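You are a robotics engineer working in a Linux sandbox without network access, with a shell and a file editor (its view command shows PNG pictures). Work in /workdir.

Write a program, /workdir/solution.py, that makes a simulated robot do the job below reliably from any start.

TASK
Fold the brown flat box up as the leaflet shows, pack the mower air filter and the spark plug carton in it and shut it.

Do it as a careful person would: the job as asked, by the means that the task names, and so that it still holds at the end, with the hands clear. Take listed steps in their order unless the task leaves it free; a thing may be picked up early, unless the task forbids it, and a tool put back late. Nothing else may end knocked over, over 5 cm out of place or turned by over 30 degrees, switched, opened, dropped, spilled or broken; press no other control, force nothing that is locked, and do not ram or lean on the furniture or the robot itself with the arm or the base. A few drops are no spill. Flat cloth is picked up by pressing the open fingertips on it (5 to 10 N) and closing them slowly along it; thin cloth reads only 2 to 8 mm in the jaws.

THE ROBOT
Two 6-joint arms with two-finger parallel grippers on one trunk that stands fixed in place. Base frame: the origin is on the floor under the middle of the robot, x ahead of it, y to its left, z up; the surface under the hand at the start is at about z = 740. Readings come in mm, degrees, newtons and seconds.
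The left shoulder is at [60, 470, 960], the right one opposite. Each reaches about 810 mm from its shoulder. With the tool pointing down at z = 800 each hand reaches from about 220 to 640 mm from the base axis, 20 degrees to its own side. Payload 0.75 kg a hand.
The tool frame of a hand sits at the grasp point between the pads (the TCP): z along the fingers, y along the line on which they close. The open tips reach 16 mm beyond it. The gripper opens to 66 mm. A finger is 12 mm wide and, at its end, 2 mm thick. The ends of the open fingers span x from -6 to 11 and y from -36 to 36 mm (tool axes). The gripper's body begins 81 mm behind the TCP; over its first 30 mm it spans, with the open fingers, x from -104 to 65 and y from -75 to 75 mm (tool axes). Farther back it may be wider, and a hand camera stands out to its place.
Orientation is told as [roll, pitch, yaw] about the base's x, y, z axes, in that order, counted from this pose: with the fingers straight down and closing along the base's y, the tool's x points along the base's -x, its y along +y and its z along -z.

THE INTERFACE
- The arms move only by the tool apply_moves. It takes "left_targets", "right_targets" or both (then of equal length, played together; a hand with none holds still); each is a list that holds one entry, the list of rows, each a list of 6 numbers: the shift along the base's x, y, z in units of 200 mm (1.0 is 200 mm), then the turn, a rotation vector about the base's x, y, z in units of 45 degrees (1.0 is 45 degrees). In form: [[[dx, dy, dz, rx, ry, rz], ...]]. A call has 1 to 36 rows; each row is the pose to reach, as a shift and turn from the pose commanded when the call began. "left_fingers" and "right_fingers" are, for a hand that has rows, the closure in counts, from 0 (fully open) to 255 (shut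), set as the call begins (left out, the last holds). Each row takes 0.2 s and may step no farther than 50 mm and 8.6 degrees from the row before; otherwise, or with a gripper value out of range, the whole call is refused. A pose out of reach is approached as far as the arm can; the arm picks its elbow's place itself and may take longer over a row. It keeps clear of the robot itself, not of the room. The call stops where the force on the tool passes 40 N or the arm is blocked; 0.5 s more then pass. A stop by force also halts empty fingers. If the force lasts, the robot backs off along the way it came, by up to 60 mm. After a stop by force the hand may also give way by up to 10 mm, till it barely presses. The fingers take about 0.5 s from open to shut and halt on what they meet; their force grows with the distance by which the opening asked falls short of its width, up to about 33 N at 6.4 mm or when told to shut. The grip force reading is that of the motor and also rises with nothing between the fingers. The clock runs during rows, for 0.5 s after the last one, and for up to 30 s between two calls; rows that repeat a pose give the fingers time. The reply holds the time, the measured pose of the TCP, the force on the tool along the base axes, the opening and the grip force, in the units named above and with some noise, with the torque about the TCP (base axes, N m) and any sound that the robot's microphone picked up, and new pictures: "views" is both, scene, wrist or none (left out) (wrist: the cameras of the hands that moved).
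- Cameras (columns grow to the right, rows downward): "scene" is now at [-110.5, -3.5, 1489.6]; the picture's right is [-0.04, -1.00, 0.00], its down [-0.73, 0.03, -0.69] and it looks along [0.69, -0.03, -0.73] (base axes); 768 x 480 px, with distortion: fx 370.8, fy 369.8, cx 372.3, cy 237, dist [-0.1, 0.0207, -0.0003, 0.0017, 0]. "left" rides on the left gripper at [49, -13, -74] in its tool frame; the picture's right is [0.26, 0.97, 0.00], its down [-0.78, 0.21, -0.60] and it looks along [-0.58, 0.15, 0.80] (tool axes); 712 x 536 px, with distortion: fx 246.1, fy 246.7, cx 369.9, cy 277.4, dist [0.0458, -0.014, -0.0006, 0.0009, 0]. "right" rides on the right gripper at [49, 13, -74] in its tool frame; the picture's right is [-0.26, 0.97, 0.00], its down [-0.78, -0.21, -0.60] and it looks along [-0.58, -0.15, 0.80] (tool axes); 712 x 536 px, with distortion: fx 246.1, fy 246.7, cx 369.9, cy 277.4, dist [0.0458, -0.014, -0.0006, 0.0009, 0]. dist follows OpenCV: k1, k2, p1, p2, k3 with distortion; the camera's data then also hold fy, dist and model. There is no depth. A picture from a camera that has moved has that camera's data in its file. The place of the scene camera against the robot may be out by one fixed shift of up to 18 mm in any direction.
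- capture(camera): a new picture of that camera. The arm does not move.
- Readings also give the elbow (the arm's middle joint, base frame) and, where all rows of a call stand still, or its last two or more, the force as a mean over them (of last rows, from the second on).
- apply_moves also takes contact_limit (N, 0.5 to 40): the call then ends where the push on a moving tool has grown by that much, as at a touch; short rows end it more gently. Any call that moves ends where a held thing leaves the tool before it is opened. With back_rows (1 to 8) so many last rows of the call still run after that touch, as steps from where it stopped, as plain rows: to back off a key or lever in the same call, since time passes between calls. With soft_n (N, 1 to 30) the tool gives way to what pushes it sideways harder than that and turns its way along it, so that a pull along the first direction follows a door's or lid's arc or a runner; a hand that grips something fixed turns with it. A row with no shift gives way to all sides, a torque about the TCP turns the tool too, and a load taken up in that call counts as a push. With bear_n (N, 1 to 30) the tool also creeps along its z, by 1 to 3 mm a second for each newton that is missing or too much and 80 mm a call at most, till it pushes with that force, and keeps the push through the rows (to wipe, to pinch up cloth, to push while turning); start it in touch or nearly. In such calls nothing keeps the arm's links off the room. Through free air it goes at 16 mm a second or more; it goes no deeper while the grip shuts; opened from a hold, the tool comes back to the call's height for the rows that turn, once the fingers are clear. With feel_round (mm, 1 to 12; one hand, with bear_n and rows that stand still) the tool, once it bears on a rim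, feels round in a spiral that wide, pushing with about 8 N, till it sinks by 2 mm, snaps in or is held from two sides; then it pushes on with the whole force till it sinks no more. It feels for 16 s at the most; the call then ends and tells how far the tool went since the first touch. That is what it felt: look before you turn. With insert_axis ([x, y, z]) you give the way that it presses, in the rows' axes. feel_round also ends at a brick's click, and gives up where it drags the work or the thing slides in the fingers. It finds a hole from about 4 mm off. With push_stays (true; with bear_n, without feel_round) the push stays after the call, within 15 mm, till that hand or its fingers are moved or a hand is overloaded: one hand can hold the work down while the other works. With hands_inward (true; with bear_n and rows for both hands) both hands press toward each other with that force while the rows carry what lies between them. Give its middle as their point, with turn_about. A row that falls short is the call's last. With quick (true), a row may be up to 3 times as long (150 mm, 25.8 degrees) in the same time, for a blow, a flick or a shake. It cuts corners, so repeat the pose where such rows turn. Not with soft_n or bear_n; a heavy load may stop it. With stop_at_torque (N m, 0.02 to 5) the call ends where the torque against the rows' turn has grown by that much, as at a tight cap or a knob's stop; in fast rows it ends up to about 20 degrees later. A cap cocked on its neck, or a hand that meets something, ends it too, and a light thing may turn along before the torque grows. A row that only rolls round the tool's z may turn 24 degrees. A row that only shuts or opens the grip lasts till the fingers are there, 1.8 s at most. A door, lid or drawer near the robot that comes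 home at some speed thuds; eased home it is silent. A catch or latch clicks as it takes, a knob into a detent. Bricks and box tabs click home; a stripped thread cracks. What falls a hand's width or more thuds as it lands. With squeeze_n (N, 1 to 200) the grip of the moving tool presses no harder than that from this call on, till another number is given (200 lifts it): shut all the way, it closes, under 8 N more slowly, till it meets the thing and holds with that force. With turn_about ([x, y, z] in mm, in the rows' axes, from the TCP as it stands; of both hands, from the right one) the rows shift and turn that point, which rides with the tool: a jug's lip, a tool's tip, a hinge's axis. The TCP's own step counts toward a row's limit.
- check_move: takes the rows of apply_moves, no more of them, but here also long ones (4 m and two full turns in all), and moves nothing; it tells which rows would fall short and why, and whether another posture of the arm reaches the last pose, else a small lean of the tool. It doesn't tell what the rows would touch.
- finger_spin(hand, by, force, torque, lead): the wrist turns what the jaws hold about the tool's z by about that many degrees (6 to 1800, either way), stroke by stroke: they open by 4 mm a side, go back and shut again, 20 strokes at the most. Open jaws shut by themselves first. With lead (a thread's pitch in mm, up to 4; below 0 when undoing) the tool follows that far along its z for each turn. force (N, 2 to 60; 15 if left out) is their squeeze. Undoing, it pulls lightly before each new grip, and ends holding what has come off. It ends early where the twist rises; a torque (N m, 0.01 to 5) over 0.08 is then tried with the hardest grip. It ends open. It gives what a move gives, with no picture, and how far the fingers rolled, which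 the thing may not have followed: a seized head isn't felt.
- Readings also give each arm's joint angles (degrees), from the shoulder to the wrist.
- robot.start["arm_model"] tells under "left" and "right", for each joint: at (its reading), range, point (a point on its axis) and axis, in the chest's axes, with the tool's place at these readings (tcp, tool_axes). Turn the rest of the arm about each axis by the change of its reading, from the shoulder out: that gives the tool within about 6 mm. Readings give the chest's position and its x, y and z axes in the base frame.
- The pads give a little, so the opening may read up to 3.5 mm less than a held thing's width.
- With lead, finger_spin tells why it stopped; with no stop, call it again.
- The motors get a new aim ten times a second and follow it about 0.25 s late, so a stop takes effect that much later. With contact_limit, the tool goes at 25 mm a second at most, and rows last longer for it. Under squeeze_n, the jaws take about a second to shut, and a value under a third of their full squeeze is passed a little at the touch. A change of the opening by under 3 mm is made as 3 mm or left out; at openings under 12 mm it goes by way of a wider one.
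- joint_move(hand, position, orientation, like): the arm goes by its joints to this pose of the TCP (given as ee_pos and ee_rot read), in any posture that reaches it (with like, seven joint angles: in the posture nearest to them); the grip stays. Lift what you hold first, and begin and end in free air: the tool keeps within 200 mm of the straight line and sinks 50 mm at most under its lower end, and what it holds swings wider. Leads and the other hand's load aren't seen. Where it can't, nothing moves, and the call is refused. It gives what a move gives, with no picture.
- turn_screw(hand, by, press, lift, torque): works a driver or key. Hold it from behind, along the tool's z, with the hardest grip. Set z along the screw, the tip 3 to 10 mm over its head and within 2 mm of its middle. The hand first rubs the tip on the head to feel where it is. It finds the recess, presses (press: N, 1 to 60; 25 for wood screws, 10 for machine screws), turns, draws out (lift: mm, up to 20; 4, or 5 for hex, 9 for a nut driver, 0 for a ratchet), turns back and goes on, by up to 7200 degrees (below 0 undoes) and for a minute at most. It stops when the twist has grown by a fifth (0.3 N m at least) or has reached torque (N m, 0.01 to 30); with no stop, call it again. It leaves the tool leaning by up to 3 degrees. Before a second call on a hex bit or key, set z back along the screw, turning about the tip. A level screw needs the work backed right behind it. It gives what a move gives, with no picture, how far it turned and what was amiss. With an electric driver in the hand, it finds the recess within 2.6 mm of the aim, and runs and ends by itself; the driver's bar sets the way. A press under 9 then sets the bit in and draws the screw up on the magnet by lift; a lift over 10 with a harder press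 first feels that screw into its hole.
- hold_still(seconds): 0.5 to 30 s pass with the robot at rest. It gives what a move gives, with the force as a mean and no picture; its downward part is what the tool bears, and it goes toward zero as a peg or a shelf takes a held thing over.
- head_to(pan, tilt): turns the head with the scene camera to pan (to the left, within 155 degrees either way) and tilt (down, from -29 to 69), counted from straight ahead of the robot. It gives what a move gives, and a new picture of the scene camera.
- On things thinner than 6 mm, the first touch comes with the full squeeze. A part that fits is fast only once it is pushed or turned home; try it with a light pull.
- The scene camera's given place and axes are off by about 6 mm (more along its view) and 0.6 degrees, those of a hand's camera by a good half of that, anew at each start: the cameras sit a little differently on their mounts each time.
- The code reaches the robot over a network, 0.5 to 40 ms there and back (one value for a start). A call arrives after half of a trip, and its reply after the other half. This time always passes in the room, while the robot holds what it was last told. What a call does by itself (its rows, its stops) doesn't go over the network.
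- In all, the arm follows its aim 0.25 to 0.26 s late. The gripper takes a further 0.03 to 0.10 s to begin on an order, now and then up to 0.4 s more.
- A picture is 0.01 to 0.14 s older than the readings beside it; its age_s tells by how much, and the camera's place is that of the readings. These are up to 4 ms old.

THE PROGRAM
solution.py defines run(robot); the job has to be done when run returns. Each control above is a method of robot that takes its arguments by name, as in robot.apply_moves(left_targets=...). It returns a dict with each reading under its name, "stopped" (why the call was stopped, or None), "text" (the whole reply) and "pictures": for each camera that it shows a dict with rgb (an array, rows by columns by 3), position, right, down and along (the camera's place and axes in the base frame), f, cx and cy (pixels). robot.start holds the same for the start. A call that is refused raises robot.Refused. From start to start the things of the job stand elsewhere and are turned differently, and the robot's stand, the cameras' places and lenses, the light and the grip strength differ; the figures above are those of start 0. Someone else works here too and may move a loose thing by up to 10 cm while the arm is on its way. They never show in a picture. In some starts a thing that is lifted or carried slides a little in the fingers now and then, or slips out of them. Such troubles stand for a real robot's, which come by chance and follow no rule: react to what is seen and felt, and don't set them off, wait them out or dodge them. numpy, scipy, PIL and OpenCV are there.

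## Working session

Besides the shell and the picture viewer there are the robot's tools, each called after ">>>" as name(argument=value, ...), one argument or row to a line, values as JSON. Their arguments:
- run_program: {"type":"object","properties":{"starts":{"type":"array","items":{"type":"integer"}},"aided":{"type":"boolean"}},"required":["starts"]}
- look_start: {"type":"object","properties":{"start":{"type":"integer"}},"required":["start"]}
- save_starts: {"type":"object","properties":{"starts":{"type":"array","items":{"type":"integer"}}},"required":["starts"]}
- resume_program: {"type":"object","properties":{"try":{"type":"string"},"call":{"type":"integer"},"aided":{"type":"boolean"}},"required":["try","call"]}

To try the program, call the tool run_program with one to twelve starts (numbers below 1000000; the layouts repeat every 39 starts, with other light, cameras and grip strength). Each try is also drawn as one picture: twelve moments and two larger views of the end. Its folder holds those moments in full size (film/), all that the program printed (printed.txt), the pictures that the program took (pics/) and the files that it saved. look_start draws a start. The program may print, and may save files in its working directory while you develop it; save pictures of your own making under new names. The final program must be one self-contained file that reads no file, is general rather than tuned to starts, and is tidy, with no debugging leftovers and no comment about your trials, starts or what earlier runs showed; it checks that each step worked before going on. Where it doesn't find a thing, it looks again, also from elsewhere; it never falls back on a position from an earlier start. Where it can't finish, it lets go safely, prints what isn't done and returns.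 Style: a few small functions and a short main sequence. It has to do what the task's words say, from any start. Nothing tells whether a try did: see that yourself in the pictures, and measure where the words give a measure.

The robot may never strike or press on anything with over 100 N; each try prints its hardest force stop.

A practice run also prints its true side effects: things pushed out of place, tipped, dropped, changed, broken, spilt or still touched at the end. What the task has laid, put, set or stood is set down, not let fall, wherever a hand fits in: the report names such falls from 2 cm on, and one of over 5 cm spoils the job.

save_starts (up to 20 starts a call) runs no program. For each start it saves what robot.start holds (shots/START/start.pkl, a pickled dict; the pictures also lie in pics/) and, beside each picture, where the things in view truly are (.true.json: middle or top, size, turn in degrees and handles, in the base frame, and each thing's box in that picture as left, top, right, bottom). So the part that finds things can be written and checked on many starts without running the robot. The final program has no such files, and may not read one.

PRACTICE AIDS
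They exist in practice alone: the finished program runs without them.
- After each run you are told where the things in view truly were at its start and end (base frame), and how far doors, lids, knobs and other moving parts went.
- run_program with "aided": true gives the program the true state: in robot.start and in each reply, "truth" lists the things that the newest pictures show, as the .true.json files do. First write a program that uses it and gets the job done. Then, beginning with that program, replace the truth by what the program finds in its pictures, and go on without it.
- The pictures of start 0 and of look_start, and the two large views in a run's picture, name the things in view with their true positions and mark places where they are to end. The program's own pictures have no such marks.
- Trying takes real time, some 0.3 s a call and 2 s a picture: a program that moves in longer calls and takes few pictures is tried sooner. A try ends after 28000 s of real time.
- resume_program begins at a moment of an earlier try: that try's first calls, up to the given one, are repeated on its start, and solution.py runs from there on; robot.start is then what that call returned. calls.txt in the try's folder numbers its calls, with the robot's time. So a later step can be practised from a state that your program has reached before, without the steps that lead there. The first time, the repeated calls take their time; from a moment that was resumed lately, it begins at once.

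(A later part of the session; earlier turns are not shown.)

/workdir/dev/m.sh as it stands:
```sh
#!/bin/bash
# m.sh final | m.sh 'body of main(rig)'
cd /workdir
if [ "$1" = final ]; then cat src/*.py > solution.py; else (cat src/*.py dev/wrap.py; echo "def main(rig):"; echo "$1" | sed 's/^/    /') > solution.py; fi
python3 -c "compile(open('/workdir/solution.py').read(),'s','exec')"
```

View /workdir/tmp/v.png

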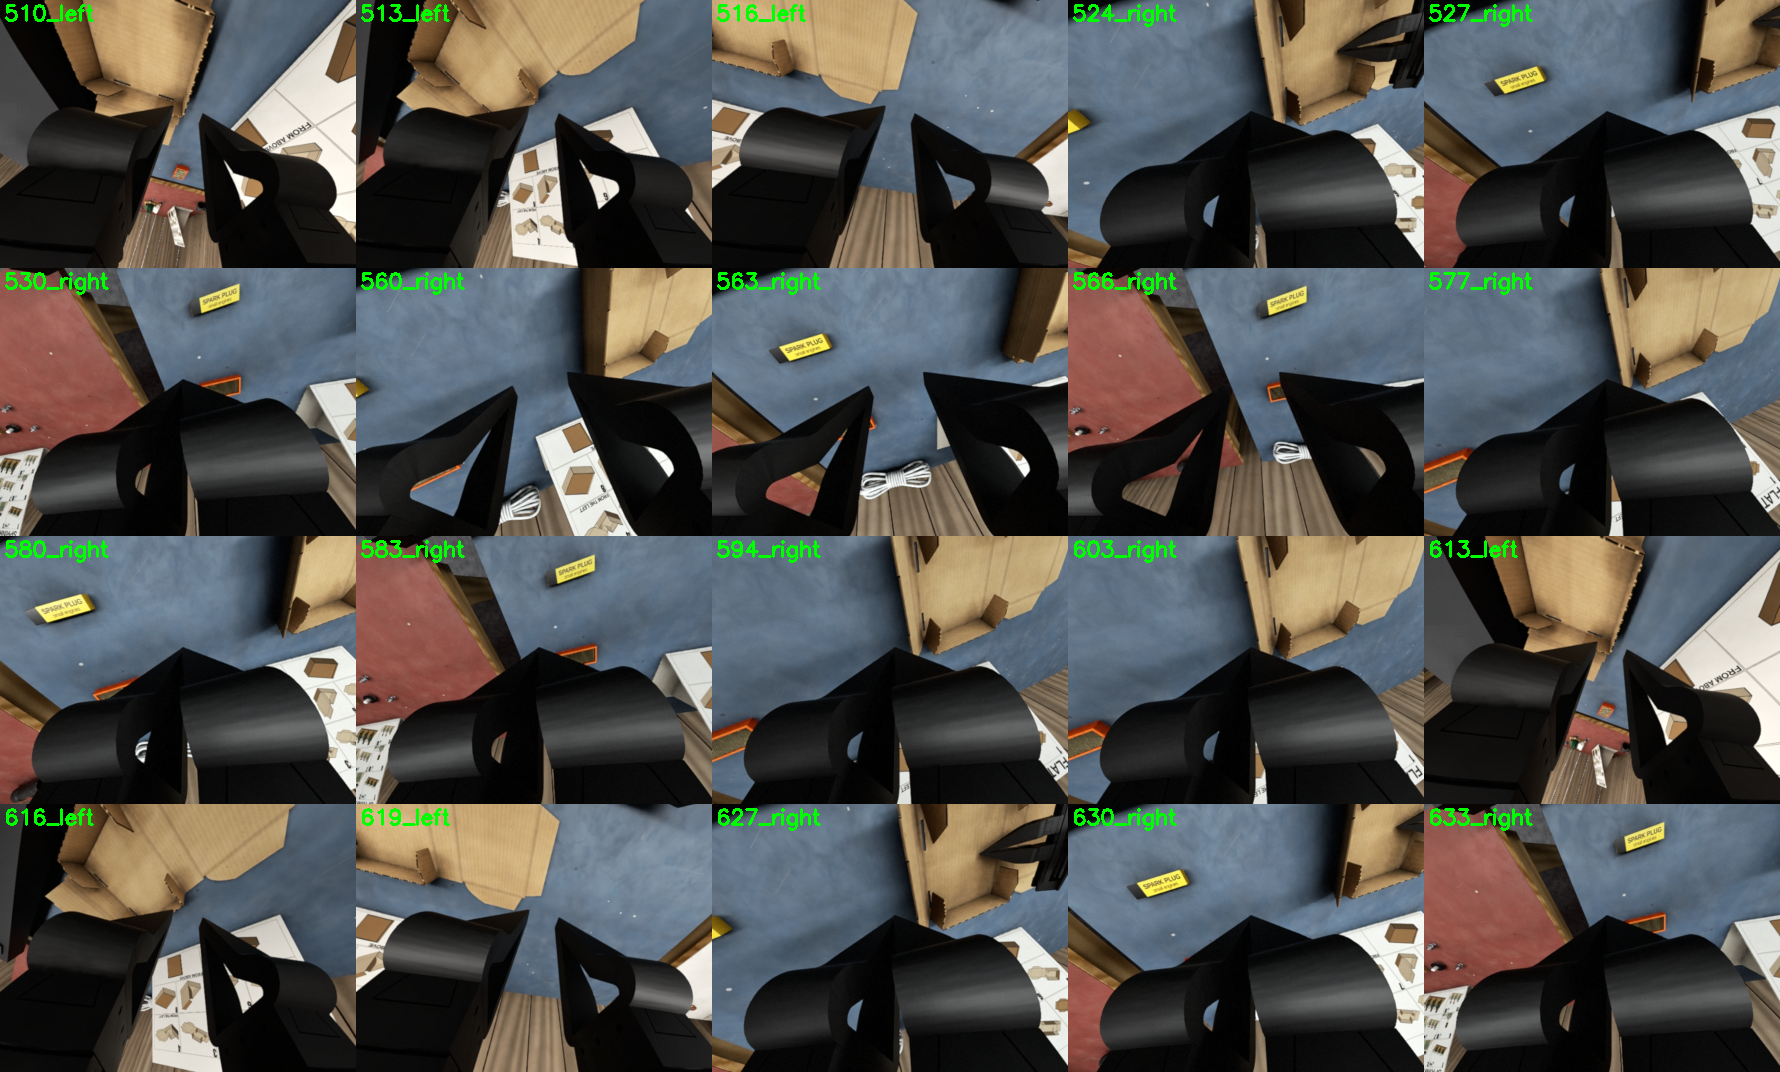

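```bash
cd /workdir; dev/m.sh 'steps(rig,survey,roll_front)'
```

```text
(no output)
```

>>> run_program(
  starts=[200],
  aided=true,
)

```text
start 200: the program ran to its end; ended at 810 s after 378 calls; force stops 0; side effects: none; picture: runs/076_start200/film.png
truly, at the start (base frame, mm): brown flat box middle [342.0, 196.0, 741.0], turned 29.0 degrees; mower air filter middle [410.0, -107.0, 750.0], turned -73.0 degrees; brown flat box inside top [342.0, 197.0, 743.0], turned 29.0 degrees; spark plug carton middle [297.0, -127.0, 751.0], turned -179.0 degrees; brown flat box right side middle [444.0, 252.0, 741.0], turned to 0.0 degrees (shut 90.0, open 0.0); brown flat box right back ear middle [393.0, 344.0, 741.0], turned to 0.0 degrees (shut 90.0, open 0.0); brown flat box right front ear middle [496.0, 158.0, 741.0], turned to -0.0 degrees (shut 90.0, open 0.0); brown flat box back wall middle [291.0, 289.0, 741.0], turned to -0.0 degrees (shut 90.0, open 0.0); brown flat box left front ear middle [293.0, 45.0, 741.0], turned to -0.0 degrees (shut 90.0, open 0.0); brown flat box right lid wing middle [333.0, 431.0, 741.0], turned to 0.0 degrees (shut 90.0, open 0.0); leaflet middle [640.0, 102.0, 873.0], turned -94.0 degrees; brown flat box inner wall middle [421.0, 54.0, 741.0], turned to 0.0 degrees (shut 90.0, open 0.0); brown flat box front wall middle [394.0, 103.0, 741.0], turned to -0.0 degrees (shut 90.0, open 0.0); brown flat box wall top middle [407.0, 78.0, 741.0], turned to -0.0 degrees (shut 90.0, open 0.0); brown flat box lid middle [242.0, 377.0, 741.0], turned to 0.0 degrees (shut 90.0, open 0.0); brown flat box left side middle [241.0, 139.0, 741.0], turned to 0.0 degrees (shut 90.0, open 0.0)
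truly, at the end (base frame, mm): brown flat box middle [302.0, 94.0, 742.0], turned 0.0 degrees; mower air filter middle [480.0, -336.0, 750.0], turned -90.0 degrees; brown flat box inside top [302.0, 96.0, 743.0], turned 0.0 degrees; spark plug carton middle [368.0, -352.0, 751.0], turned 89.0 degrees; brown flat box lid flap middle [303.0, 398.0, 742.0], turned to 0.0 degrees (shut 90.0, open 0.0); brown flat box lid middle [302.0, 301.0, 741.0], turned to 0.0 degrees (shut 90.0, open 0.0); brown flat box right lid wing middle [408.0, 304.0, 742.0], turned to 0.2 degrees (shut 90.0, open 0.0); brown flat box right back ear middle [367.0, 172.0, 767.0], turned to 89.1 degrees (shut 90.0, open 0.0); brown flat box back wall middle [302.0, 200.0, 742.0], turned to -0.0 degrees (shut 90.0, open 0.0); brown flat box left back ear middle [238.0, 172.0, 767.0], turned to 89.6 degrees (shut 90.0, open 0.0); brown flat box right side middle [394.0, 94.0, 766.0], turned to 88.8 degrees (shut 90.0, open 0.0); brown flat box left side middle [210.0, 94.0, 766.0], turned to 88.8 degrees (shut 90.0, open 0.0); brown flat box wall top middle [301.0, 15.0, 791.0], turned to 79.6 degrees (shut 90.0, open 0.0)
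truly, parts that move: brown flat box right side turns from 90 (shut) to 0 (open) degrees: 0 at the start, 0 to 134.7 on the way, 88.8 at the end; brown flat box right back ear turns from 90 (shut) to 0 (open) degrees: 0 at the start, -1 to 149.9 on the way, 89.1 at the end; brown flat box right front ear turns from 90 (shut) to 0 (open) degrees: -0 at the start, -0.9 to 143.9 on the way, 89.6 at the end; brown flat box back wall turns from 90 (shut) to 0 (open) degrees: -0 at the start, -1.6 to 0.6 on the way, -0 at the end; brown flat box left front ear turns from 90 (shut) to 0 (open) degrees: -0 at the start, -22.2 to 147.1 on the way, 89.6 at the end; brown flat box right lid wing turns from 90 (shut) to 0 (open) degrees: 0 at the start, 0 to 0.2 on the way, 0.2 at the end; brown flat box inner wall turns from 90 (shut) to 0 (open) degrees: 0 at the start, 0 to 107 on the way, 99.4 at the end; brown flat box front wall turns from 90 (shut) to 0 (open) degrees: -0 at the start, -3.6 to 93 on the way, 89.5 at the end
done
```

```bash
cd /workdir; cp tmp/solution_075.py solution.py; ls runs/075_start200/pics | grep png | tr '\n' ' ' | sed 's/.png//g'; cat runs/075_start200/pics/004_scene.json; echo; cat runs/075_start200/pics/005_left.json; grep -v '^  ' runs/076_start200/log.txt | cut -c1-260 | head -70
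```

```text
000_left 000_right 000_scene 004_scene 005_left 007_left 010_left 013_left 015_left 018_left 020_scene 021_right 024_right 026_right 029_right 031_right 034_right 037_scene 038_scene 039_scene 041_right 044_right 055_scene 056_scene 058_right 061_right 075_scene 076_scene 077_scene 079_right 083_right 098_scene 114_scene 115_left 134_scene 135_left 156_scene 157_left 176_scene 177_left 185_scene 186_left 199_scene 200_left 217_scene 218_left 240_scene 241_left 259_scene 260_left 279_scene 280_left 299_scene 300_left 313_scene 314_left 336_scene 337_left 348_scene 349_left 367_scene 368_left 378_scene 379_left 389_scene 390_left 408_scene 409_right 429_scene 430_right 437_scene 438_right 466_scene 467_right 478_scene 479_right 487_scene 488_right 498_scene 499_right 509_scene 510_left 512_scene 513_left 515_scene 516_left 523_scene 524_right 526_scene 527_right 529_scene 530_right 559_scene 560_right 562_scene 563_right 565_scene 566_right 576_scene 577_right 579_scene 580_right 582_scene 583_right 593_scene 594_right 602_scene 603_right 612_scene 613_left 615_scene 616_left 618_scene 619_left 626_scene 627_right 629_scene 630_right 632_scene 633_right {"position": [-119.9, 4.5, 1477.6], "right": [0.0506, -0.9987, 0.0], "down": [-0.8078, -0.0409, -0.588], "along": [0.5873, 0.0297, -0.8088], "f": 401.3, "cx": 372.3, "cy": 237.0, "fy": 400.2, "dist": [-0.1, 0.0207, -0.0003, 0.0017, 0], "model": "radial", "age_s": 0.02}
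{"position": [292.3, 390.9, 1071.5], "right": [-0.2553, 0.9668, 0.0051], "down": [0.7781, 0.2023, 0.5947], "along": [0.5739, 0.1557, -0.8039], "f": 246.1, "cx": 369.9, "cy": 277.4, "fy": 246.7, "dist": [0.0458, -0.014, -0.0006, 0.0009, 0], "model": "radial", "age_s": 0.026}STATE before survey  call 0 clock 0.0 real 0
CAL left True [-0.4  0.  -0.1  2.2 -1.2 -1. ] [-1.8 -0.3 -3.1  0.1  0.   0. ] [346.8 193.8  29. ] B[342, 196, 741]29
CAL right True [-1.3 -0.2  0.   4.  -0.6  1.1] [-4.7 -2.   7.5  0.2 -0.3  0. ] [347.2 197.1  29.1] B[342, 196, 741]29
STATE before clear_space  call 29 clock 64.8 real 47
ITEM [0] scene air filter (array([ 414.8, -105.5]), 108) | TRUE ([410.0, -107.0, 750.0], -73.0)
ITEM [1] scene spark plug carton (array([ 298.8, -126. ]), 1) | TRUE ([297.0, -127.0, 751.0], -179.0)
STATE before carry air filter 0 call 31 clock 64.8 real 49
ITEM [2] right air filter (array([ 414.4, -105.1]), -73) | TRUE ([410.0, -107.0, 750.0], -73.0)
ITEM [3] right air filter (array([ 413.8, -105. ]), -73) | TRUE ([410.0, -107.0, 750.0], -73.0)
ITEM [4] scene air filter (array([ 485.7, -336.9]), 90) | TRUE ([480.0, -336.0, 750.0], -90.0)
ITEM [5] scene spark plug carton (array([ 298.7, -126. ]), 1) | TRUE ([297.0, -127.0, 751.0], -179.0)
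ITEM [6] scene air filter (array([ 485.7, -336.9]), 90) | TRUE ([480.0, -336.0, 750.0], -90.0)
STATE before carry spark plug carton 0 call 48 clock 93.9 real 72
ITEM [7] right spark plug carton (array([ 284.4, -125.6]), 1) | TRUE ([297.0, -127.0, 751.0], -179.0)
ITEM [8] right spark plug carton (array([ 300.3, -125.6]), -179) | TRUE ([297.0, -127.0, 751.0], -179.0)
ITEM [9] scene spark plug carton (array([ 375.9, -350.8]), 88) | TRUE ([368.0, -352.0, 751.0], 89.0)
STATE before fold_sides  call 64 clock 124.1 real 95
STATE before slide_box 345 200 call 64 clock 124.1 real 95
STATE before pinch side+ 0 49.2 141.66666666666669 0 call 64 clock 124.1 real 95
LOOK [10, 11] ok 225/2 141/16 [341.3 195.3  28.4] side+=9 | TRUE B[336, 194, 742]28  cpu 2.1
STATE before pinch side+ 0 49.2 141.66666666666669 1 call 77 clock 147.3 real 118
LOOK [12, 13] ok 216/4 145/16 [336.4 193.6  28.3] side+=39 | TRUE B[330, 193, 742]28  !!side+=31 cpu 2.0
STATE before pinch side+ 0 49.2 141.66666666666669 2 call 97 clock 182.1 real 152
STOP stopped in row 4 (left hand): the held thing left the tool; the commanded pose is now the measured one
LOOK [14, 15] ok 208/5 144/2 [327.9 184.7  27.8] side+=65 | TRUE B[322, 184, 742]28  cpu 2.1
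STATE before pinch side+ 0 49.2 141.66666666666669 3 call 116 clock 223.9 real 200
LOOK [16, 17] ok 229/4 166/1 [339.1 190.6  28.8] side+=81 | TRUE B[333, 189, 742]29  cpu 2.2
STATE before slide_box 390.8284909097631 200 call 135 clock 264.7 real 244
LOOK [18, 19] ok 328/4 136/2 [392.  200.   -0.3]  | TRUE B[385, 199, 742]0  cpu 0.3
STATE before pinch side- 0 49.2 141.66666666666669 0 call 145 clock 281.4 real 260
LOOK [20, 21] ok 312/5 156/8 [396.4 200.3  -0.1] side-=10 | TRUE B[390, 199, 742]0  cpu 2.0
STATE before pinch side- 0 49.2 141.66666666666669 1 call 158 clock 304.2 real 282
LOOK [22, 23] ok 355/5 201/10 [406.8 197.4   0. ] side-=30 | TRUE B[400, 196, 742]0  cpu 2.1
STATE before pinch side- 0 49.2 141.66666666666669 2 call 177 clock 336.8 real 317
LOOK [24, 25] ok 379/2 186/2 [407.2 198.5  -0.7] side-=69 | TRUE B[401, 197, 742]-1  cpu 1.9
STATE before pinch side- 0 49.2 141.66666666666669 3 call 195 clock 377.8 real 363
LOOK [26, 27] ok 376/1 193/4 [400.5 196.7  -1.2] side-=80 | TRUE B[394, 195, 742]-1  cpu 2.1
STATE before pinch side- 0 49.2 146.66666666666669 4 call 214 clock 409.0 real 398
LOOK [28, 29] ok 344/2 186/14 [399.1 197.7  -1.6] side-=84 | TRUE B[393, 196, 742]-2  !!back ear-=-8 !!front ear-=-8 cpu 1.9
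STATE before fold_ears  call 234 clock 441.6 real 433
STATE before slide_box 365.8284909097631 200 call 234 clock 441.6 real 433
LOOK [30, 31] ok 344/1 141/12 [367.  199.2  -0.3]  | TRUE B[361, 197, 742]0  !!back ear-=-8 cpu 0.3
STATE before fold_ear front ear+ call 250 clock 469.2 real 452
LOOK [32, 33] ok 353/2 125/8 [372.6 199.6  -1.7] front ear+=95 | TRUE B[366, 199, 742]-2  !!front ear-=-8 !!front ear+=81 !!back ear-=-8 cpu 1.9
STATE before fold_ear back ear+ call 265 clock 514.8 real 509
LOOK [34, 35] ok 371/1 121/10 [372.8 200.2  -1.7] back ear+=90 | TRUE B[366, 198, 742]-2  !!front ear-=-8 !!front ear+=81 !!back ear-=-8 cpu 2.5
STATE before fold_ear front ear- call 282 clock 569.6 real 573
LOOK [36, 37] ok 353/1 164/17 [378.1 200.8  -3.5] front ear-=85 | TRUE B[372, 199, 742]-4  !!front ear+=81 !!back ear-=-8 cpu 2.5
STATE before fold_ear back ear- call 296 clock 611.3 real 625
LOOK [38, 39] ok 400/1 215/4 [377.  201.3  -3.2] back ear-=90 | TRUE B[371, 200, 742]-3  !!front ear+=81 cpu 2.8
STATE before roll_front  call 308 clock 663.5 real 685
STATE before slide_box 310 95 call 308 clock 663.5 real 685
LOOK [40, 41] ok 260/3 159/0 [309.1  93.5   0.1]  | TRUE B[303, 92, 742]0  !!front ear+=81 cpu 0.3
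STATE before raise_front  call 320 clock 683.1 real 700
LOOK [42, 43] ok 252/1 155/0 [304.6  95.2  -0.2] front=50 | TRUE B[300, 94, 742]0  !!front ear+=86 cpu 1.4
STATE before slide_box 310 95 call 338 clock 727.1 real 752
LOOK [44, 45] ok 206/0 152/0 [304.7  95.   -0.2]  | TRUE B[300, 94, 741]0  !!front ear+=86 cpu 0.3
STATE before push_over  call 347 clock 739.8 real 764
STATE before seat_inner_wall  call 364 clock 785.6 real 818
HEARD click, click
LOOK [46, 47] ok 231/2 221/1 [306.4  95.2  -0.3] front=88 rim=82 inner=97 side+=89 front ear+=90 side-=89 front ear-=90 | TRUE B[302, 94, 742]0  cpu 1.6
DONE
STATE before end call 377 clock 810.4 real 845
PEEK [48]  
```

```bash
cd /workdir; python3 - <<'E'
import cv2,glob,numpy as np
fs=sorted(glob.glob('/workdir/runs/075_start200/pics/*_scene.png'))
fs=[f for f in fs if 98<=int(f.split('/')[-1][:3])<=565]
print(len(fs))
T=[]
for f in fs:
    im=cv2.imread(f)[130:310,170:470];cv2.putText(im,f.split('/')[-1][:3],(4,20),0,.7,(0,255,0),2);T.append(im)
while len(T)%6:T.append(np.zeros_like(T[0]))
cv2.imwrite('/workdir/tmp/v.png',np.vstack([np.hstack(T[i:i+6]) for i in range(0,len(T),6)]))
E
```

```text
34
```

View /workdir/tmp/v.png

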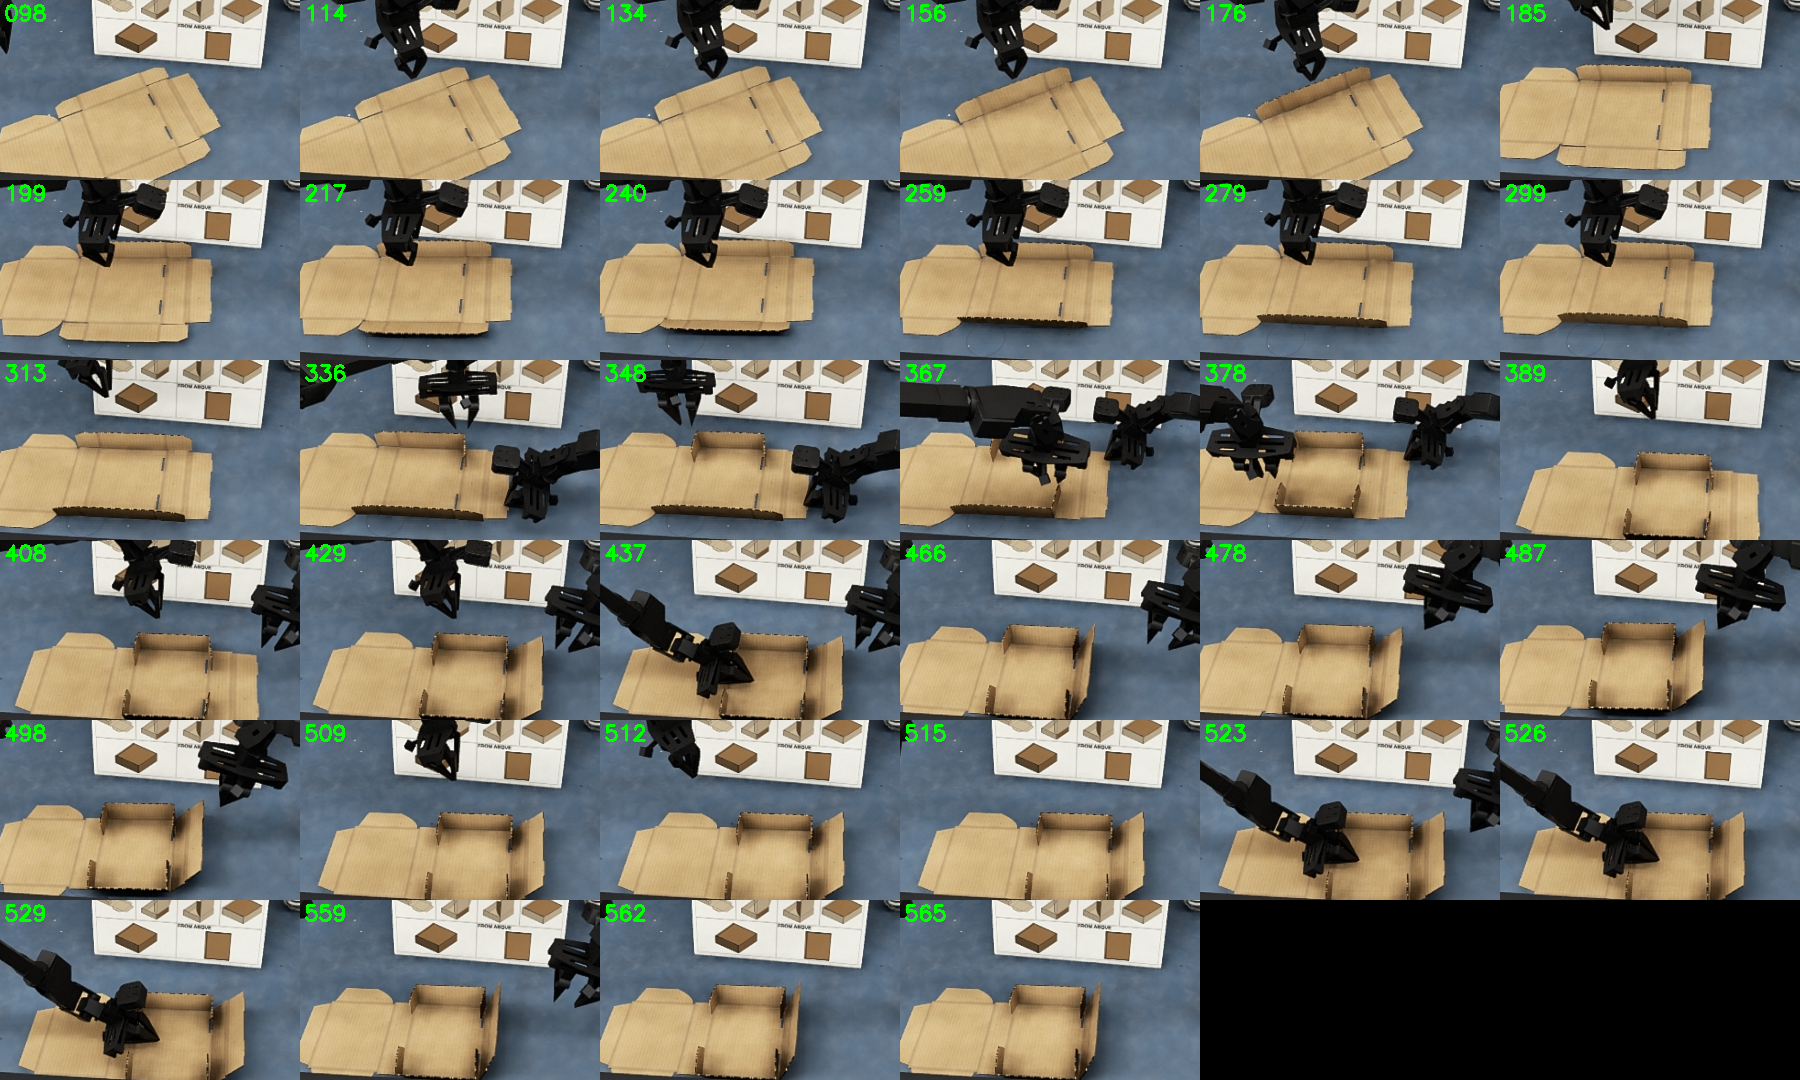

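```bash
cd /workdir; cat src/a_base.py src/c_mot.py
```

```text
"""Folds the flat mailer box, packs the air filter and the spark plug carton in it and shuts it.

The box is followed with a model of its panels that is fitted to the pictures. The same fit calibrates the arms,
whose readings are some degrees off. Lengths are in mm, angles in degrees and forces in newtons.
"""
import itertools
import re
from collections import namedtuple

import cv2
import numpy as np
from scipy.ndimage import gaussian_filter1d
from scipy.optimize import least_squares, minimize
from scipy.spatial.transform import Rotation

TABLE = 740.0
CARD = 3.0
X, Y, Z = np.eye(3)
inv = np.linalg.inv


class Trouble(Exception):
    """A step did not work and cannot be mended."""


# ---------------------------------------------------------------- geometry

def sind(degrees):
    return np.sin(np.radians(degrees))


def cosd(degrees):
    return np.cos(np.radians(degrees))


def turn(axis, degrees):
    """Rotation matrix about an axis."""
    return from_rotvec(unit(axis) * degrees)


def pose(rotation=np.eye(3), position=(0, 0, 0)):
    frame = np.eye(4)
    frame[:3, :3], frame[:3, 3] = rotation, position
    return frame


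def about(point, axis, degrees):
    """The motion that turns about an axis through a point."""
    rotation = turn(axis, degrees)
    return pose(rotation, point - rotation @ point)


def apply(frame, points):
    return np.asarray(points, float) @ frame[:3, :3].T + frame[:3, 3]


def unit(vector):
    vector = np.asarray(vector, float)
    return vector / np.linalg.norm(vector, axis=-1, keepdims=True)


def rotvec(rotation):
    return Rotation.from_matrix(rotation).as_rotvec(degrees=True)


def from_rotvec(degrees):
    return cv2.Rodrigues(np.radians(np.asarray(degrees, float)))[0]


def between(a, b, share):
    """The pose that lies this share of the way from a to b."""
    rotation = from_rotvec(rotvec(b[:3, :3] @ a[:3, :3].T) * share) @ a[:3, :3]
    return pose(rotation, a[:3, 3] + (b[:3, 3] - a[:3, 3]) * share)


def gap(a, b):
    """Distance and angle between two poses."""
    return np.linalg.norm(a[:3, 3] - b[:3, 3]), np.linalg.norm(rotvec(b[:3, :3] @ a[:3, :3].T))


def shifted(frame, shift):
    return pose(position=shift) @ frame


def on_table(x, y, yaw):
    return pose(turn(Z, yaw), [x, y, TABLE])


def tool_frame(pointing, jaw):
    """The tool's turn with the fingers along `pointing` and its y as near to `jaw` as can be."""
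    z = unit(pointing)
    y = unit(jaw - z * (z @ jaw))
    return pose(np.array([np.cross(y, z), y, z]).T)


def placed(frame, local, point):
    """The pose, turned as `frame`, that puts a point of the tool on a place."""
    return pose(frame[:3, :3], np.asarray(point, float) - frame[:3, :3] @ local)


# ---------------------------------------------------------------- the arms' kinematics

UPPER_ARM, UPPER_BEND, FOREARM, HAND = 305.9, 11.3, 300.0, 199.7
JOINT_LOW = np.array([-175.0, -104, 15, -175, -105, -175])
JOINT_HIGH = np.array([175.0, 70, 178, 175, 126, 175])
SIDE = {'left': 1, 'right': -1}
TOOL_DOWN = np.diag([-1.0, 1.0, -1.0])
PAD = np.array([3.8, 0, 16])  # the middle of the shut fingers' end, in the tool's frame
HAND_CORNERS = np.array([*itertools.product((-28, 28), (-75, 75), (-81, -111)),
                         *itertools.product((65,), (-26, 26), (-70, -100)),
                         *itertools.product((-104,), (-23, 23), (-95, -160))], float)
TRUNK = 180.0  # the robot lets no part of a hand come nearer than this x


def shoulder(hand):
    return np.array([60.0, 470.0 * SIDE[hand], 960.0])


def chain(hand, q):
    """Tool pose, and a point and the axis of each joint, at the joint angles q."""
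    s = SIDE[hand]
    r1 = turn(Z, -s * q[0])
    elbow = shoulder(hand) + r1 @ turn(Y, q[1] + UPPER_BEND) @ Z * UPPER_ARM
    r3 = r1 @ turn(Y, q[1] + q[2] - 90)
    wrist = elbow + r3 @ X * FOREARM
    r5 = r3 @ turn(X, -s * q[3]) @ turn(Y, q[4])
    r6 = r5 @ turn(X, -s * q[5])
    tool = pose(r6 @ turn(Y, 90), wrist + r6 @ X * HAND)
    points = np.array([shoulder(hand), shoulder(hand), elbow, wrist, wrist, wrist])
    axes = np.array([-s * Z, r1 @ Y, r1 @ Y, -s * r3 @ X, r5 @ Y, -s * r6 @ X])
    return tool, points, axes


def forward(hand, q):
    return chain(hand, q)[0]


def inverse(hand, tool, like=None):
    """Joint angles (elbow up) that reach a tool pose, nearest to `like`; None if it is too far."""
    s = SIDE[hand]
    arm = tool[:3, 3] - tool[:3, 2] * HAND - shoulder(hand)
    reach = np.linalg.norm(arm)
    if reach > UPPER_ARM + FOREARM - 0.01:
        return None
    q1 = -s * np.degrees(np.arctan2(arm[1], arm[0]))
    inner = np.degrees(np.arccos((UPPER_ARM ** 2 + FOREARM ** 2 - reach ** 2) / (2 * UPPER_ARM * FOREARM)))
    lift = np.degrees(np.arcsin(FOREARM * np.sin(np.radians(inner)) / reach))
    q2 = np.degrees(np.arccos(arm[2] / reach)) - lift - UPPER_BEND
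    q3 = 180 - inner + UPPER_BEND
    rest = (turn(Z, -s * q1) @ turn(Y, q2 + q3 - 90)).T @ tool[:3, :3] @ turn(Y, -90)
    q5 = np.degrees(np.arccos(np.clip(rest[0, 0], -1, 1)))
    q4 = -s * np.degrees(np.arctan2(rest[1, 0], -rest[2, 0]))
    q6 = -s * np.degrees(np.arctan2(rest[0, 1], rest[0, 2]))
    options = [np.array([q1, q2, q3, q4, q5, q6]),
               np.array([q1, q2, q3, q4 - 180 * np.sign(q4), -q5, q6 - 180 * np.sign(q6)])]
    if like is None:
        return options[0]
    for q in options:
        q[[3, 5]] += 360 * np.round((like[[3, 5]] - q[[3, 5]]) / 360)
    return min(options, key=lambda q: np.abs(q - like).sum())


def read_pose(reply, hand):
    rotation = Rotation.from_euler('xyz', reply[hand + '_ee_rot'], degrees=True).as_matrix()
    return pose(rotation @ TOOL_DOWN, reply[hand + '_ee_pos'])


def read_joints(reply, hand):
    """The joint readings, refined by the tool's pose, which is read more finely."""
    rough = np.delete(np.array(reply[hand + '_joint angles'], float), 2)
    fine = inverse(hand, read_pose(reply, hand), rough)
    return rough if fine is None else fine


# ---------------------------------------------------------------- the box

def mirrored(half):
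    return half + [(-x, y) for x, y in reversed(half)]


def box_panels():
    """name: (parent, point on the crease, crease axis, outline) in the flat box's frame: the origin is under
    the middle of the bottom, y points to the lid, and a positive angle folds a panel up."""
    panels = {
        'bottom': (None, (0, 0), X, mirrored([(91.5, -81.5), (91.5, 81.5)])),
        'front': ('bottom', (0, -81.5), -X, mirrored([(93.2, -130.5), (93.2, -87), (91.5, -81.5)])),
        'rim': ('front', (0, -130.5), -X, mirrored([(89, -137.3), (89, -130.5)])),
        'inner': ('rim', (0, -137.3), -X, mirrored([(33, -184.7), (34.7, -187.7), (66.3, -187.7), (68, -184.7),
                                                    (85.7, -184.7), (88.7, -137.3)])),
        'back': ('bottom', (0, 81.5), X, mirrored([(91.5, 81.5), (91.5, 130.5)])),
        'lid': ('back', (0, 130.5), X, mirrored([(88.3, 130.5), (88.3, 283.5)])),
        'flap': ('lid', (0, 283.5), X, mirrored([(82.7, 283.5), (71, 324.3)])),
    }
    for s, tag in ((1, '+'), (-1, '-')):
        def sided(outline):
            return [(s * x, y) for x, y in outline][::s]
        panels['side' + tag] = ('bottom', (s * 91.5, 0), -s * Y,
                                sided([(91.5, -78.3), (140.7, -78.3), (140.7, 78.3), (91.5, 78.3)]))
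        panels['front ear' + tag] = ('side' + tag, (0, -78.3), -X,
                                     sided([(95, -138.3), (128.7, -138.3), (138.7, -118.3), (138.7, -78.3), (95, -78.3)]))
        panels['back ear' + tag] = ('side' + tag, (0, 78.3), X,
                                    sided([(95, 78.3), (138.7, 78.3), (138.7, 114.3), (128.7, 134.3), (95, 134.3)]))
        panels['wing' + tag] = ('lid', (s * 87, 0), -s * Y,
                                sided([(88.3, 136.7), (98, 140), (106, 146), (113, 154), (121, 167), (128.3, 181),
                                       (128.3, 261), (88.3, 276)]))
    return {name: (parent, np.array([*point, CARD / 2]), axis, np.array(outline, float))
            for name, (parent, point, axis, outline) in panels.items()}


PANELS = box_panels()
CREASES = list(PANELS)[1:]


def panel_frames(folds):
    """For each panel the motion from its flat place to its folded one."""
    frames = {None: np.eye(4)}
    for name, (parent, point, axis, _) in PANELS.items():
        frames[name] = frames[parent] @ about(point, axis, folds.get(name, 0.0))
    return frames


def crease_frame(name, along=0.0):
    """A frame on a flat panel's crease, in the box's frame: x points out over the panel, z up."""
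    _, point, axis, _ = PANELS[name]
    outward = np.cross(Z, axis)
    return pose(np.array([outward, np.cross(Z, outward), Z]).T, point + np.abs(axis) * along)


def on_card(name, y, **folds):
    """A point (box frame) on a panel's outer face, in the middle of the box's width, from its y on the flat box."""
    return apply(panel_frames(folds)[name], [0, y, 0])


# ---------------------------------------------------------------- moving

COMPLIANCE = np.array([0.37, 0.2, 0.22, 0.6, 0.4, 0.6])  # degrees that each joint gives for 1 N m
CLEAR = TABLE + 110  # a height for the fingertips that clears the box while its lid lies flat
OVERVIEW = TABLE + 170  # a height for the fingertips from which the hand's camera sees the box well


def joint_torques(hand, joints, force, point=(0, 0, 0), torque=(0, 0, 0)):
    """The torque (N m) on each joint from a force at a point of the tool, and from a torque on it."""
    tool, points, axes = chain(hand, joints)
    return np.cross(axes, apply(tool, point) - points) @ force / 1000 + axes @ torque


def gravity(hand, joints):
    """Roughly the torque (N m) that the arm's weight puts on each joint."""
    tool, points, axes = chain(hand, joints)
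    masses = ((0.8, (points[0] + points[2]) / 2, 1), (0.9, (points[2] + points[3]) / 2, 2),
              (0.9, apply(tool, [-10, 0, -110]), 5))
    return np.array([sum(mass * np.cross(centre - points[j], -Z) @ axes[j] / 102
                         for mass, centre, last in masses if j <= last) for j in range(6)])


def jacobian(hand, joints):
    """The tool's shift (base axes) and turn (its own axes) for one degree of each joint."""
    tool, points, axes = chain(hand, joints)
    return np.vstack([np.radians(np.cross(axes, tool[:3, 3] - points)).T, (axes @ tool[:3, :3]).T])


def tip(opening, finger):
    """The end of one finger (-1 or 1) in the tool's frame."""
    return PAD + Y * finger * (opening / 2 + 2)


def raised(tool, height=CLEAR):
    return shifted(tool, Z * max(0.0, height - apply(tool, PAD)[2]))


def home(hand):
    return pose(TOOL_DOWN, [340, 400 * SIDE[hand], 1000])


def bearing(force):
    """The options of a move that keeps pressing straight down."""
    return dict(press=force, bear_n=force, push_stays=True, insert_axis=[0, 0, -1])


def sample(start, waypoints, speed):
    """Poses, one for each row, along straight lines through the waypoints at `speed` mm a row, easing in at the end."""
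    corners = [start, *waypoints]
    lengths = [max(d / speed, a / min(5.5, speed * 0.5), 1e-6) for d, a in map(gap, corners, corners[1:])]
    marks = np.r_[0, np.cumsum(lengths)]
    easing = [d / speed for d in (1.5, 5, 12, 24) if d / speed < min(1.6, marks[-1] * 0.8) and speed > 3]
    steady = marks[-1] - max(easing, default=0)
    times = np.r_[np.linspace(0, steady, int(np.ceil(steady)) + 1)[1:], marks[-1] - np.array([0, *easing][-2::-1])]
    legs = np.clip(np.searchsorted(marks, times) - 1, 0, len(lengths) - 1)
    return [between(corners[i], corners[i + 1], (t - marks[i]) / lengths[i]) for i, t in zip(legs, times)]


class Arm:
    """One arm. Its joints come to rest off their command, by a bias, a sag under the arm's weight and a play from
    friction. A Kalman filter learns these, and the error of `aim`, the commanded pose; the rows make up for them."""

    def __init__(self, hand, belief, reply):
        self.hand, self.belief, self.contact, self.carrying = hand, belief, PAD, False
        self.lag = np.array([[-0.1, 0, 0, 0, -0.1, 0], [0, 0.2, 0.06, 0.6, 0.3, 0], [0.15, 1.0, 0.45, 0.2, 0.2, 0.2]])
        self.cov = np.diag(np.r_[[0.1, 0.3, 0.3, 0.1, 0.1, 0.1], [0, 0.05, 0.08, 0.2, 0.2, 0],
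                                 [0.05, 0.2, 0.15, 0.07, 0.07, 0.07], np.zeros(6)] ** 2)
        self.read(reply)
        self.restart()

    def read(self, reply):
        hand = self.hand
        self.joints, self.opening = read_joints(reply, hand), reply[hand + '_grip_width']
        self.strain = joint_torques(hand, self.joints, reply[hand + '_contact_force'], torque=reply[hand + '_torque'])

    def restart(self):
        """At the start and after a stop, the command is known only from where the arm stands and how it strains."""
        self.wanted, self.way, self.travel, self.press = self.joints, np.zeros(6), np.zeros(6), 0.0
        behind = (self.lag * self.causes(self.joints)).sum(0) + COMPLIANCE * self.strain
        self.aim = forward(self.hand, self.joints - behind)
        self.cov[18:, :] = self.cov[:, 18:] = 0
        self.cov[18:, 18:] = np.diag([2.5, 2.5, 3, 0.5, 0.5, 0.3]) ** 2

    def causes(self, joints):
        return np.array([np.ones(6), gravity(self.hand, joints), -self.way * max(0.45, 1 - self.press / 30)])

    def tool(self):
        """Where the tool truly is."""
        return forward(self.hand, self.joints + self.belief[self.hand + ' joints'])

    def goal(self):
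        """Where the tool was last asked to be."""
        return forward(self.hand, self.wanted + self.belief[self.hand + ' joints'])

    def reading(self, tool, like=None, margin=3.0):
        """The joint readings at a true tool pose; None if it is out of the joints' range."""
        zero = self.belief[self.hand + ' joints']
        joints = inverse(self.hand, tool, None if like is None else like + zero)
        if joints is not None and (JOINT_LOW + margin < joints - zero).all() and (joints - zero < JOINT_HIGH - margin).all():
            return joints - zero
        return None

    def room(self, tool):
        """How far the robot reckons the hand to be from its trunk at this pose."""
        return apply(forward(self.hand, self.reading(tool)), HAND_CORNERS)[:, 0].min() - TRUNK

    def reaches(self, *tools):
        """Whether the arm can take all these poses with room to spare and its wrist bent."""
        return all((joints := self.reading(tool, margin=12)) is not None and joints[4] > 20 and self.room(tool) > 8
                   for tool in tools)

    def nearest_x(self, y):
        """How near to the trunk the hand can work on the table when it is upright and its jaws close along x."""
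        return 274 - self.room(placed(tool_frame(-Z, X), PAD, [260, y, TABLE]))

    def course(self, waypoints, speed):
        """The joint readings, one for each row, along a path of true tool poses; with more rows where a nearly
        straight wrist has to roll far."""
        course, last, ahead = [self.wanted], self.goal(), sample(self.goal(), waypoints, speed)
        while ahead:
            joints = self.reading(ahead[0], course[-1])
            if joints is not None and np.abs(joints - course[-1]).max() < 18:
                course.append(joints)
                last = ahead.pop(0)
            elif joints is not None and max(gap(last, ahead[0])) > 0.1:
                ahead.insert(0, between(last, ahead[0], 0.5))
            else:
                raise Trouble(f'the {self.hand} arm cannot follow its path at {last[:3, 3].round()}')
        return course[1:]

    def rows(self, course, press):
        """The rows for a course of joint readings, while the point `contact` bears down with `press` newtons."""
        start, rows = self.aim, []
        for joints in course:
            step = joints - self.wanted
            self.travel = np.where(step * self.travel >= 0, self.travel + step, step)
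            self.way = np.clip(self.way + step / 0.12, -1, 1)
            self.cov[range(6), range(6)] += np.array([1, 6, 6, 2, 3, 2]) ** 2 * 1e-4 * min(np.abs(step[:5]).max(), 3)
            self.wanted = joints
            self.press += np.clip(press - self.press, -8, 5)
            give = COMPLIANCE * joint_torques(self.hand, joints, -Z * self.press, self.contact)
            aim = forward(self.hand, joints + give - (self.lag * self.causes(joints)).sum(0))
            distance, angle = gap(self.aim, aim)
            self.aim = between(self.aim, aim, 1 / max(1, distance / 49, angle / 8.4))
            rows.append([*(self.aim[:3, 3] - start[:3, 3]) / 200, *rotvec(self.aim[:3, :3] @ start[:3, :3].T) / 45])
        return rows

    def learn(self):
        """After a move through free air: learns from the joints that moved how far they trail."""
        moved = (np.abs(self.way) == 1) & (np.abs(self.travel) > 0.2)
        sent, causes = inverse(self.hand, self.aim, self.joints), self.causes(self.joints)
        if sent is None or not moved.any():
            return
        slopes = np.hstack([*map(np.diag, causes), np.linalg.pinv(jacobian(self.hand, sent))])[moved]
        surprise = (self.joints - sent - (self.lag * causes).sum(0))[moved]
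        gain = self.cov @ slopes.T @ inv(slopes @ self.cov @ slopes.T + np.eye(moved.sum()) * 0.07 ** 2)
        change = gain @ surprise
        self.cov -= gain @ slopes @ self.cov
        self.lag += change[:18].reshape(3, 6)
        self.lag[2] = np.clip(self.lag[2], 0.05, 2.0)
        self.aim = shifted(self.aim @ pose(from_rotvec(change[21:])), change[18:21])


class Rig:
    """The robot with what is known about it and about the box."""

    def __init__(self, robot):
        self.robot, self.reply, self.belief, self.clicks = robot, robot.start, Belief(), 0
        self.arms = {hand: Arm(hand, self.belief, robot.start) for hand in SIDE}
        self.left, self.right = self.arms.values()

    def take(self, reply):
        self.reply = reply
        self.clicks += str(reply.get('heard')).count('click')
        for arm in self.arms.values():
            arm.read(reply)

    def view(self, camera):
        return View(camera, {**self.reply, **self.robot.capture(camera=camera)})

    def wait(self, seconds):
        self.take(self.robot.hold_still(seconds=seconds))

    def play(self, hand, course, fingers=None, free=True, press=0.0, **options):
        """Plays a course of joint readings. Returns False if it was stopped."""
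        arm, slips = self.arms[hand], 0
        course = course + course[-1:] * max(1, int(abs(press - arm.press) / 5) + 2 - len(course))
        if fingers is not None:
            options[hand + '_fingers'] = int(round(np.interp(fingers, [0, 66], [255, 0])))
        while course:
            self.take(self.robot.apply_moves(**{hand + '_targets': [arm.rows(course[:36], press)]}, **options))
            stop, played = self.reply['stopped'] or '', 36
            if stop or 'out of reach' in self.reply['text']:
                for each in self.arms.values() if stop else [arm]:
                    each.restart()
                row = re.search(r'row (\d+).*left the tool', stop)
                if not row or arm.carrying or slips > 2:
                    return False
                played, slips, arm.press = max(int(row[1]) - 1, 0), slips + 1, press  # card slid off a finger
            course = course[played:]
        if free and not press:
            arm.learn()
        return True

    def move(self, hand, *waypoints, speed=28.0, settle=None, **options):
        """Moves the tool through true poses; with `settle`, goes on until it is that near to the last one."""
        arm = self.arms[hand]
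        course = arm.course(waypoints, speed)
        done = self.play(hand, course, **options)
        for _ in range(4 if done and settle else 0):
            if gap(arm.tool(), arm.goal())[0] < settle:
                break
            arm.wanted = arm.joints
            self.play(hand, course[-1:])
        return done

    def swing(self, hand, tool, *onward, **options):
        """Goes to a pose in free air by turning each joint evenly, never below its lower end; then straight on."""
        start, end = self.arms[hand].wanted + self.belief[hand + ' joints'], inverse(hand, tool)
        if end is None:
            raise Trouble(f'the {hand} arm cannot reach {tool[:3, 3].round()}')
        path = [forward(hand, start + (end - start) * share) for share in np.linspace(0, 1, 11)]
        floor = min(apply(path[0], PAD)[2], apply(tool, PAD)[2])
        return self.move(hand, *[raised(step, floor) for step in path[1:]], *onward, **options)

    def park(self, *hands):
        for hand in hands:
            if gap(self.arms[hand].goal(), home(hand))[0] > 20:
                self.swing(hand, home(hand))

    def bear(self, hand, tool, contact, force, opening):
        """Sets a point of the tool down on what lies under it at this pose, and bears on it."""
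        self.arms[hand].contact = contact
        self.swing(hand, raised(tool), shifted(tool, Z * 30), fingers=opening)
        self.move(hand, shifted(tool, Z * 6), settle=2.0)
        self.move(hand, tool, speed=3, free=False)
        self.move(hand, tool, press=force)

    def lift_off(self, hand, height=45.0):
        """Ends a press by going straight up."""
        self.move(hand, shifted(self.arms[hand].goal(), Z * height), speed=10, free=False)
        self.arms[hand].restart()
```

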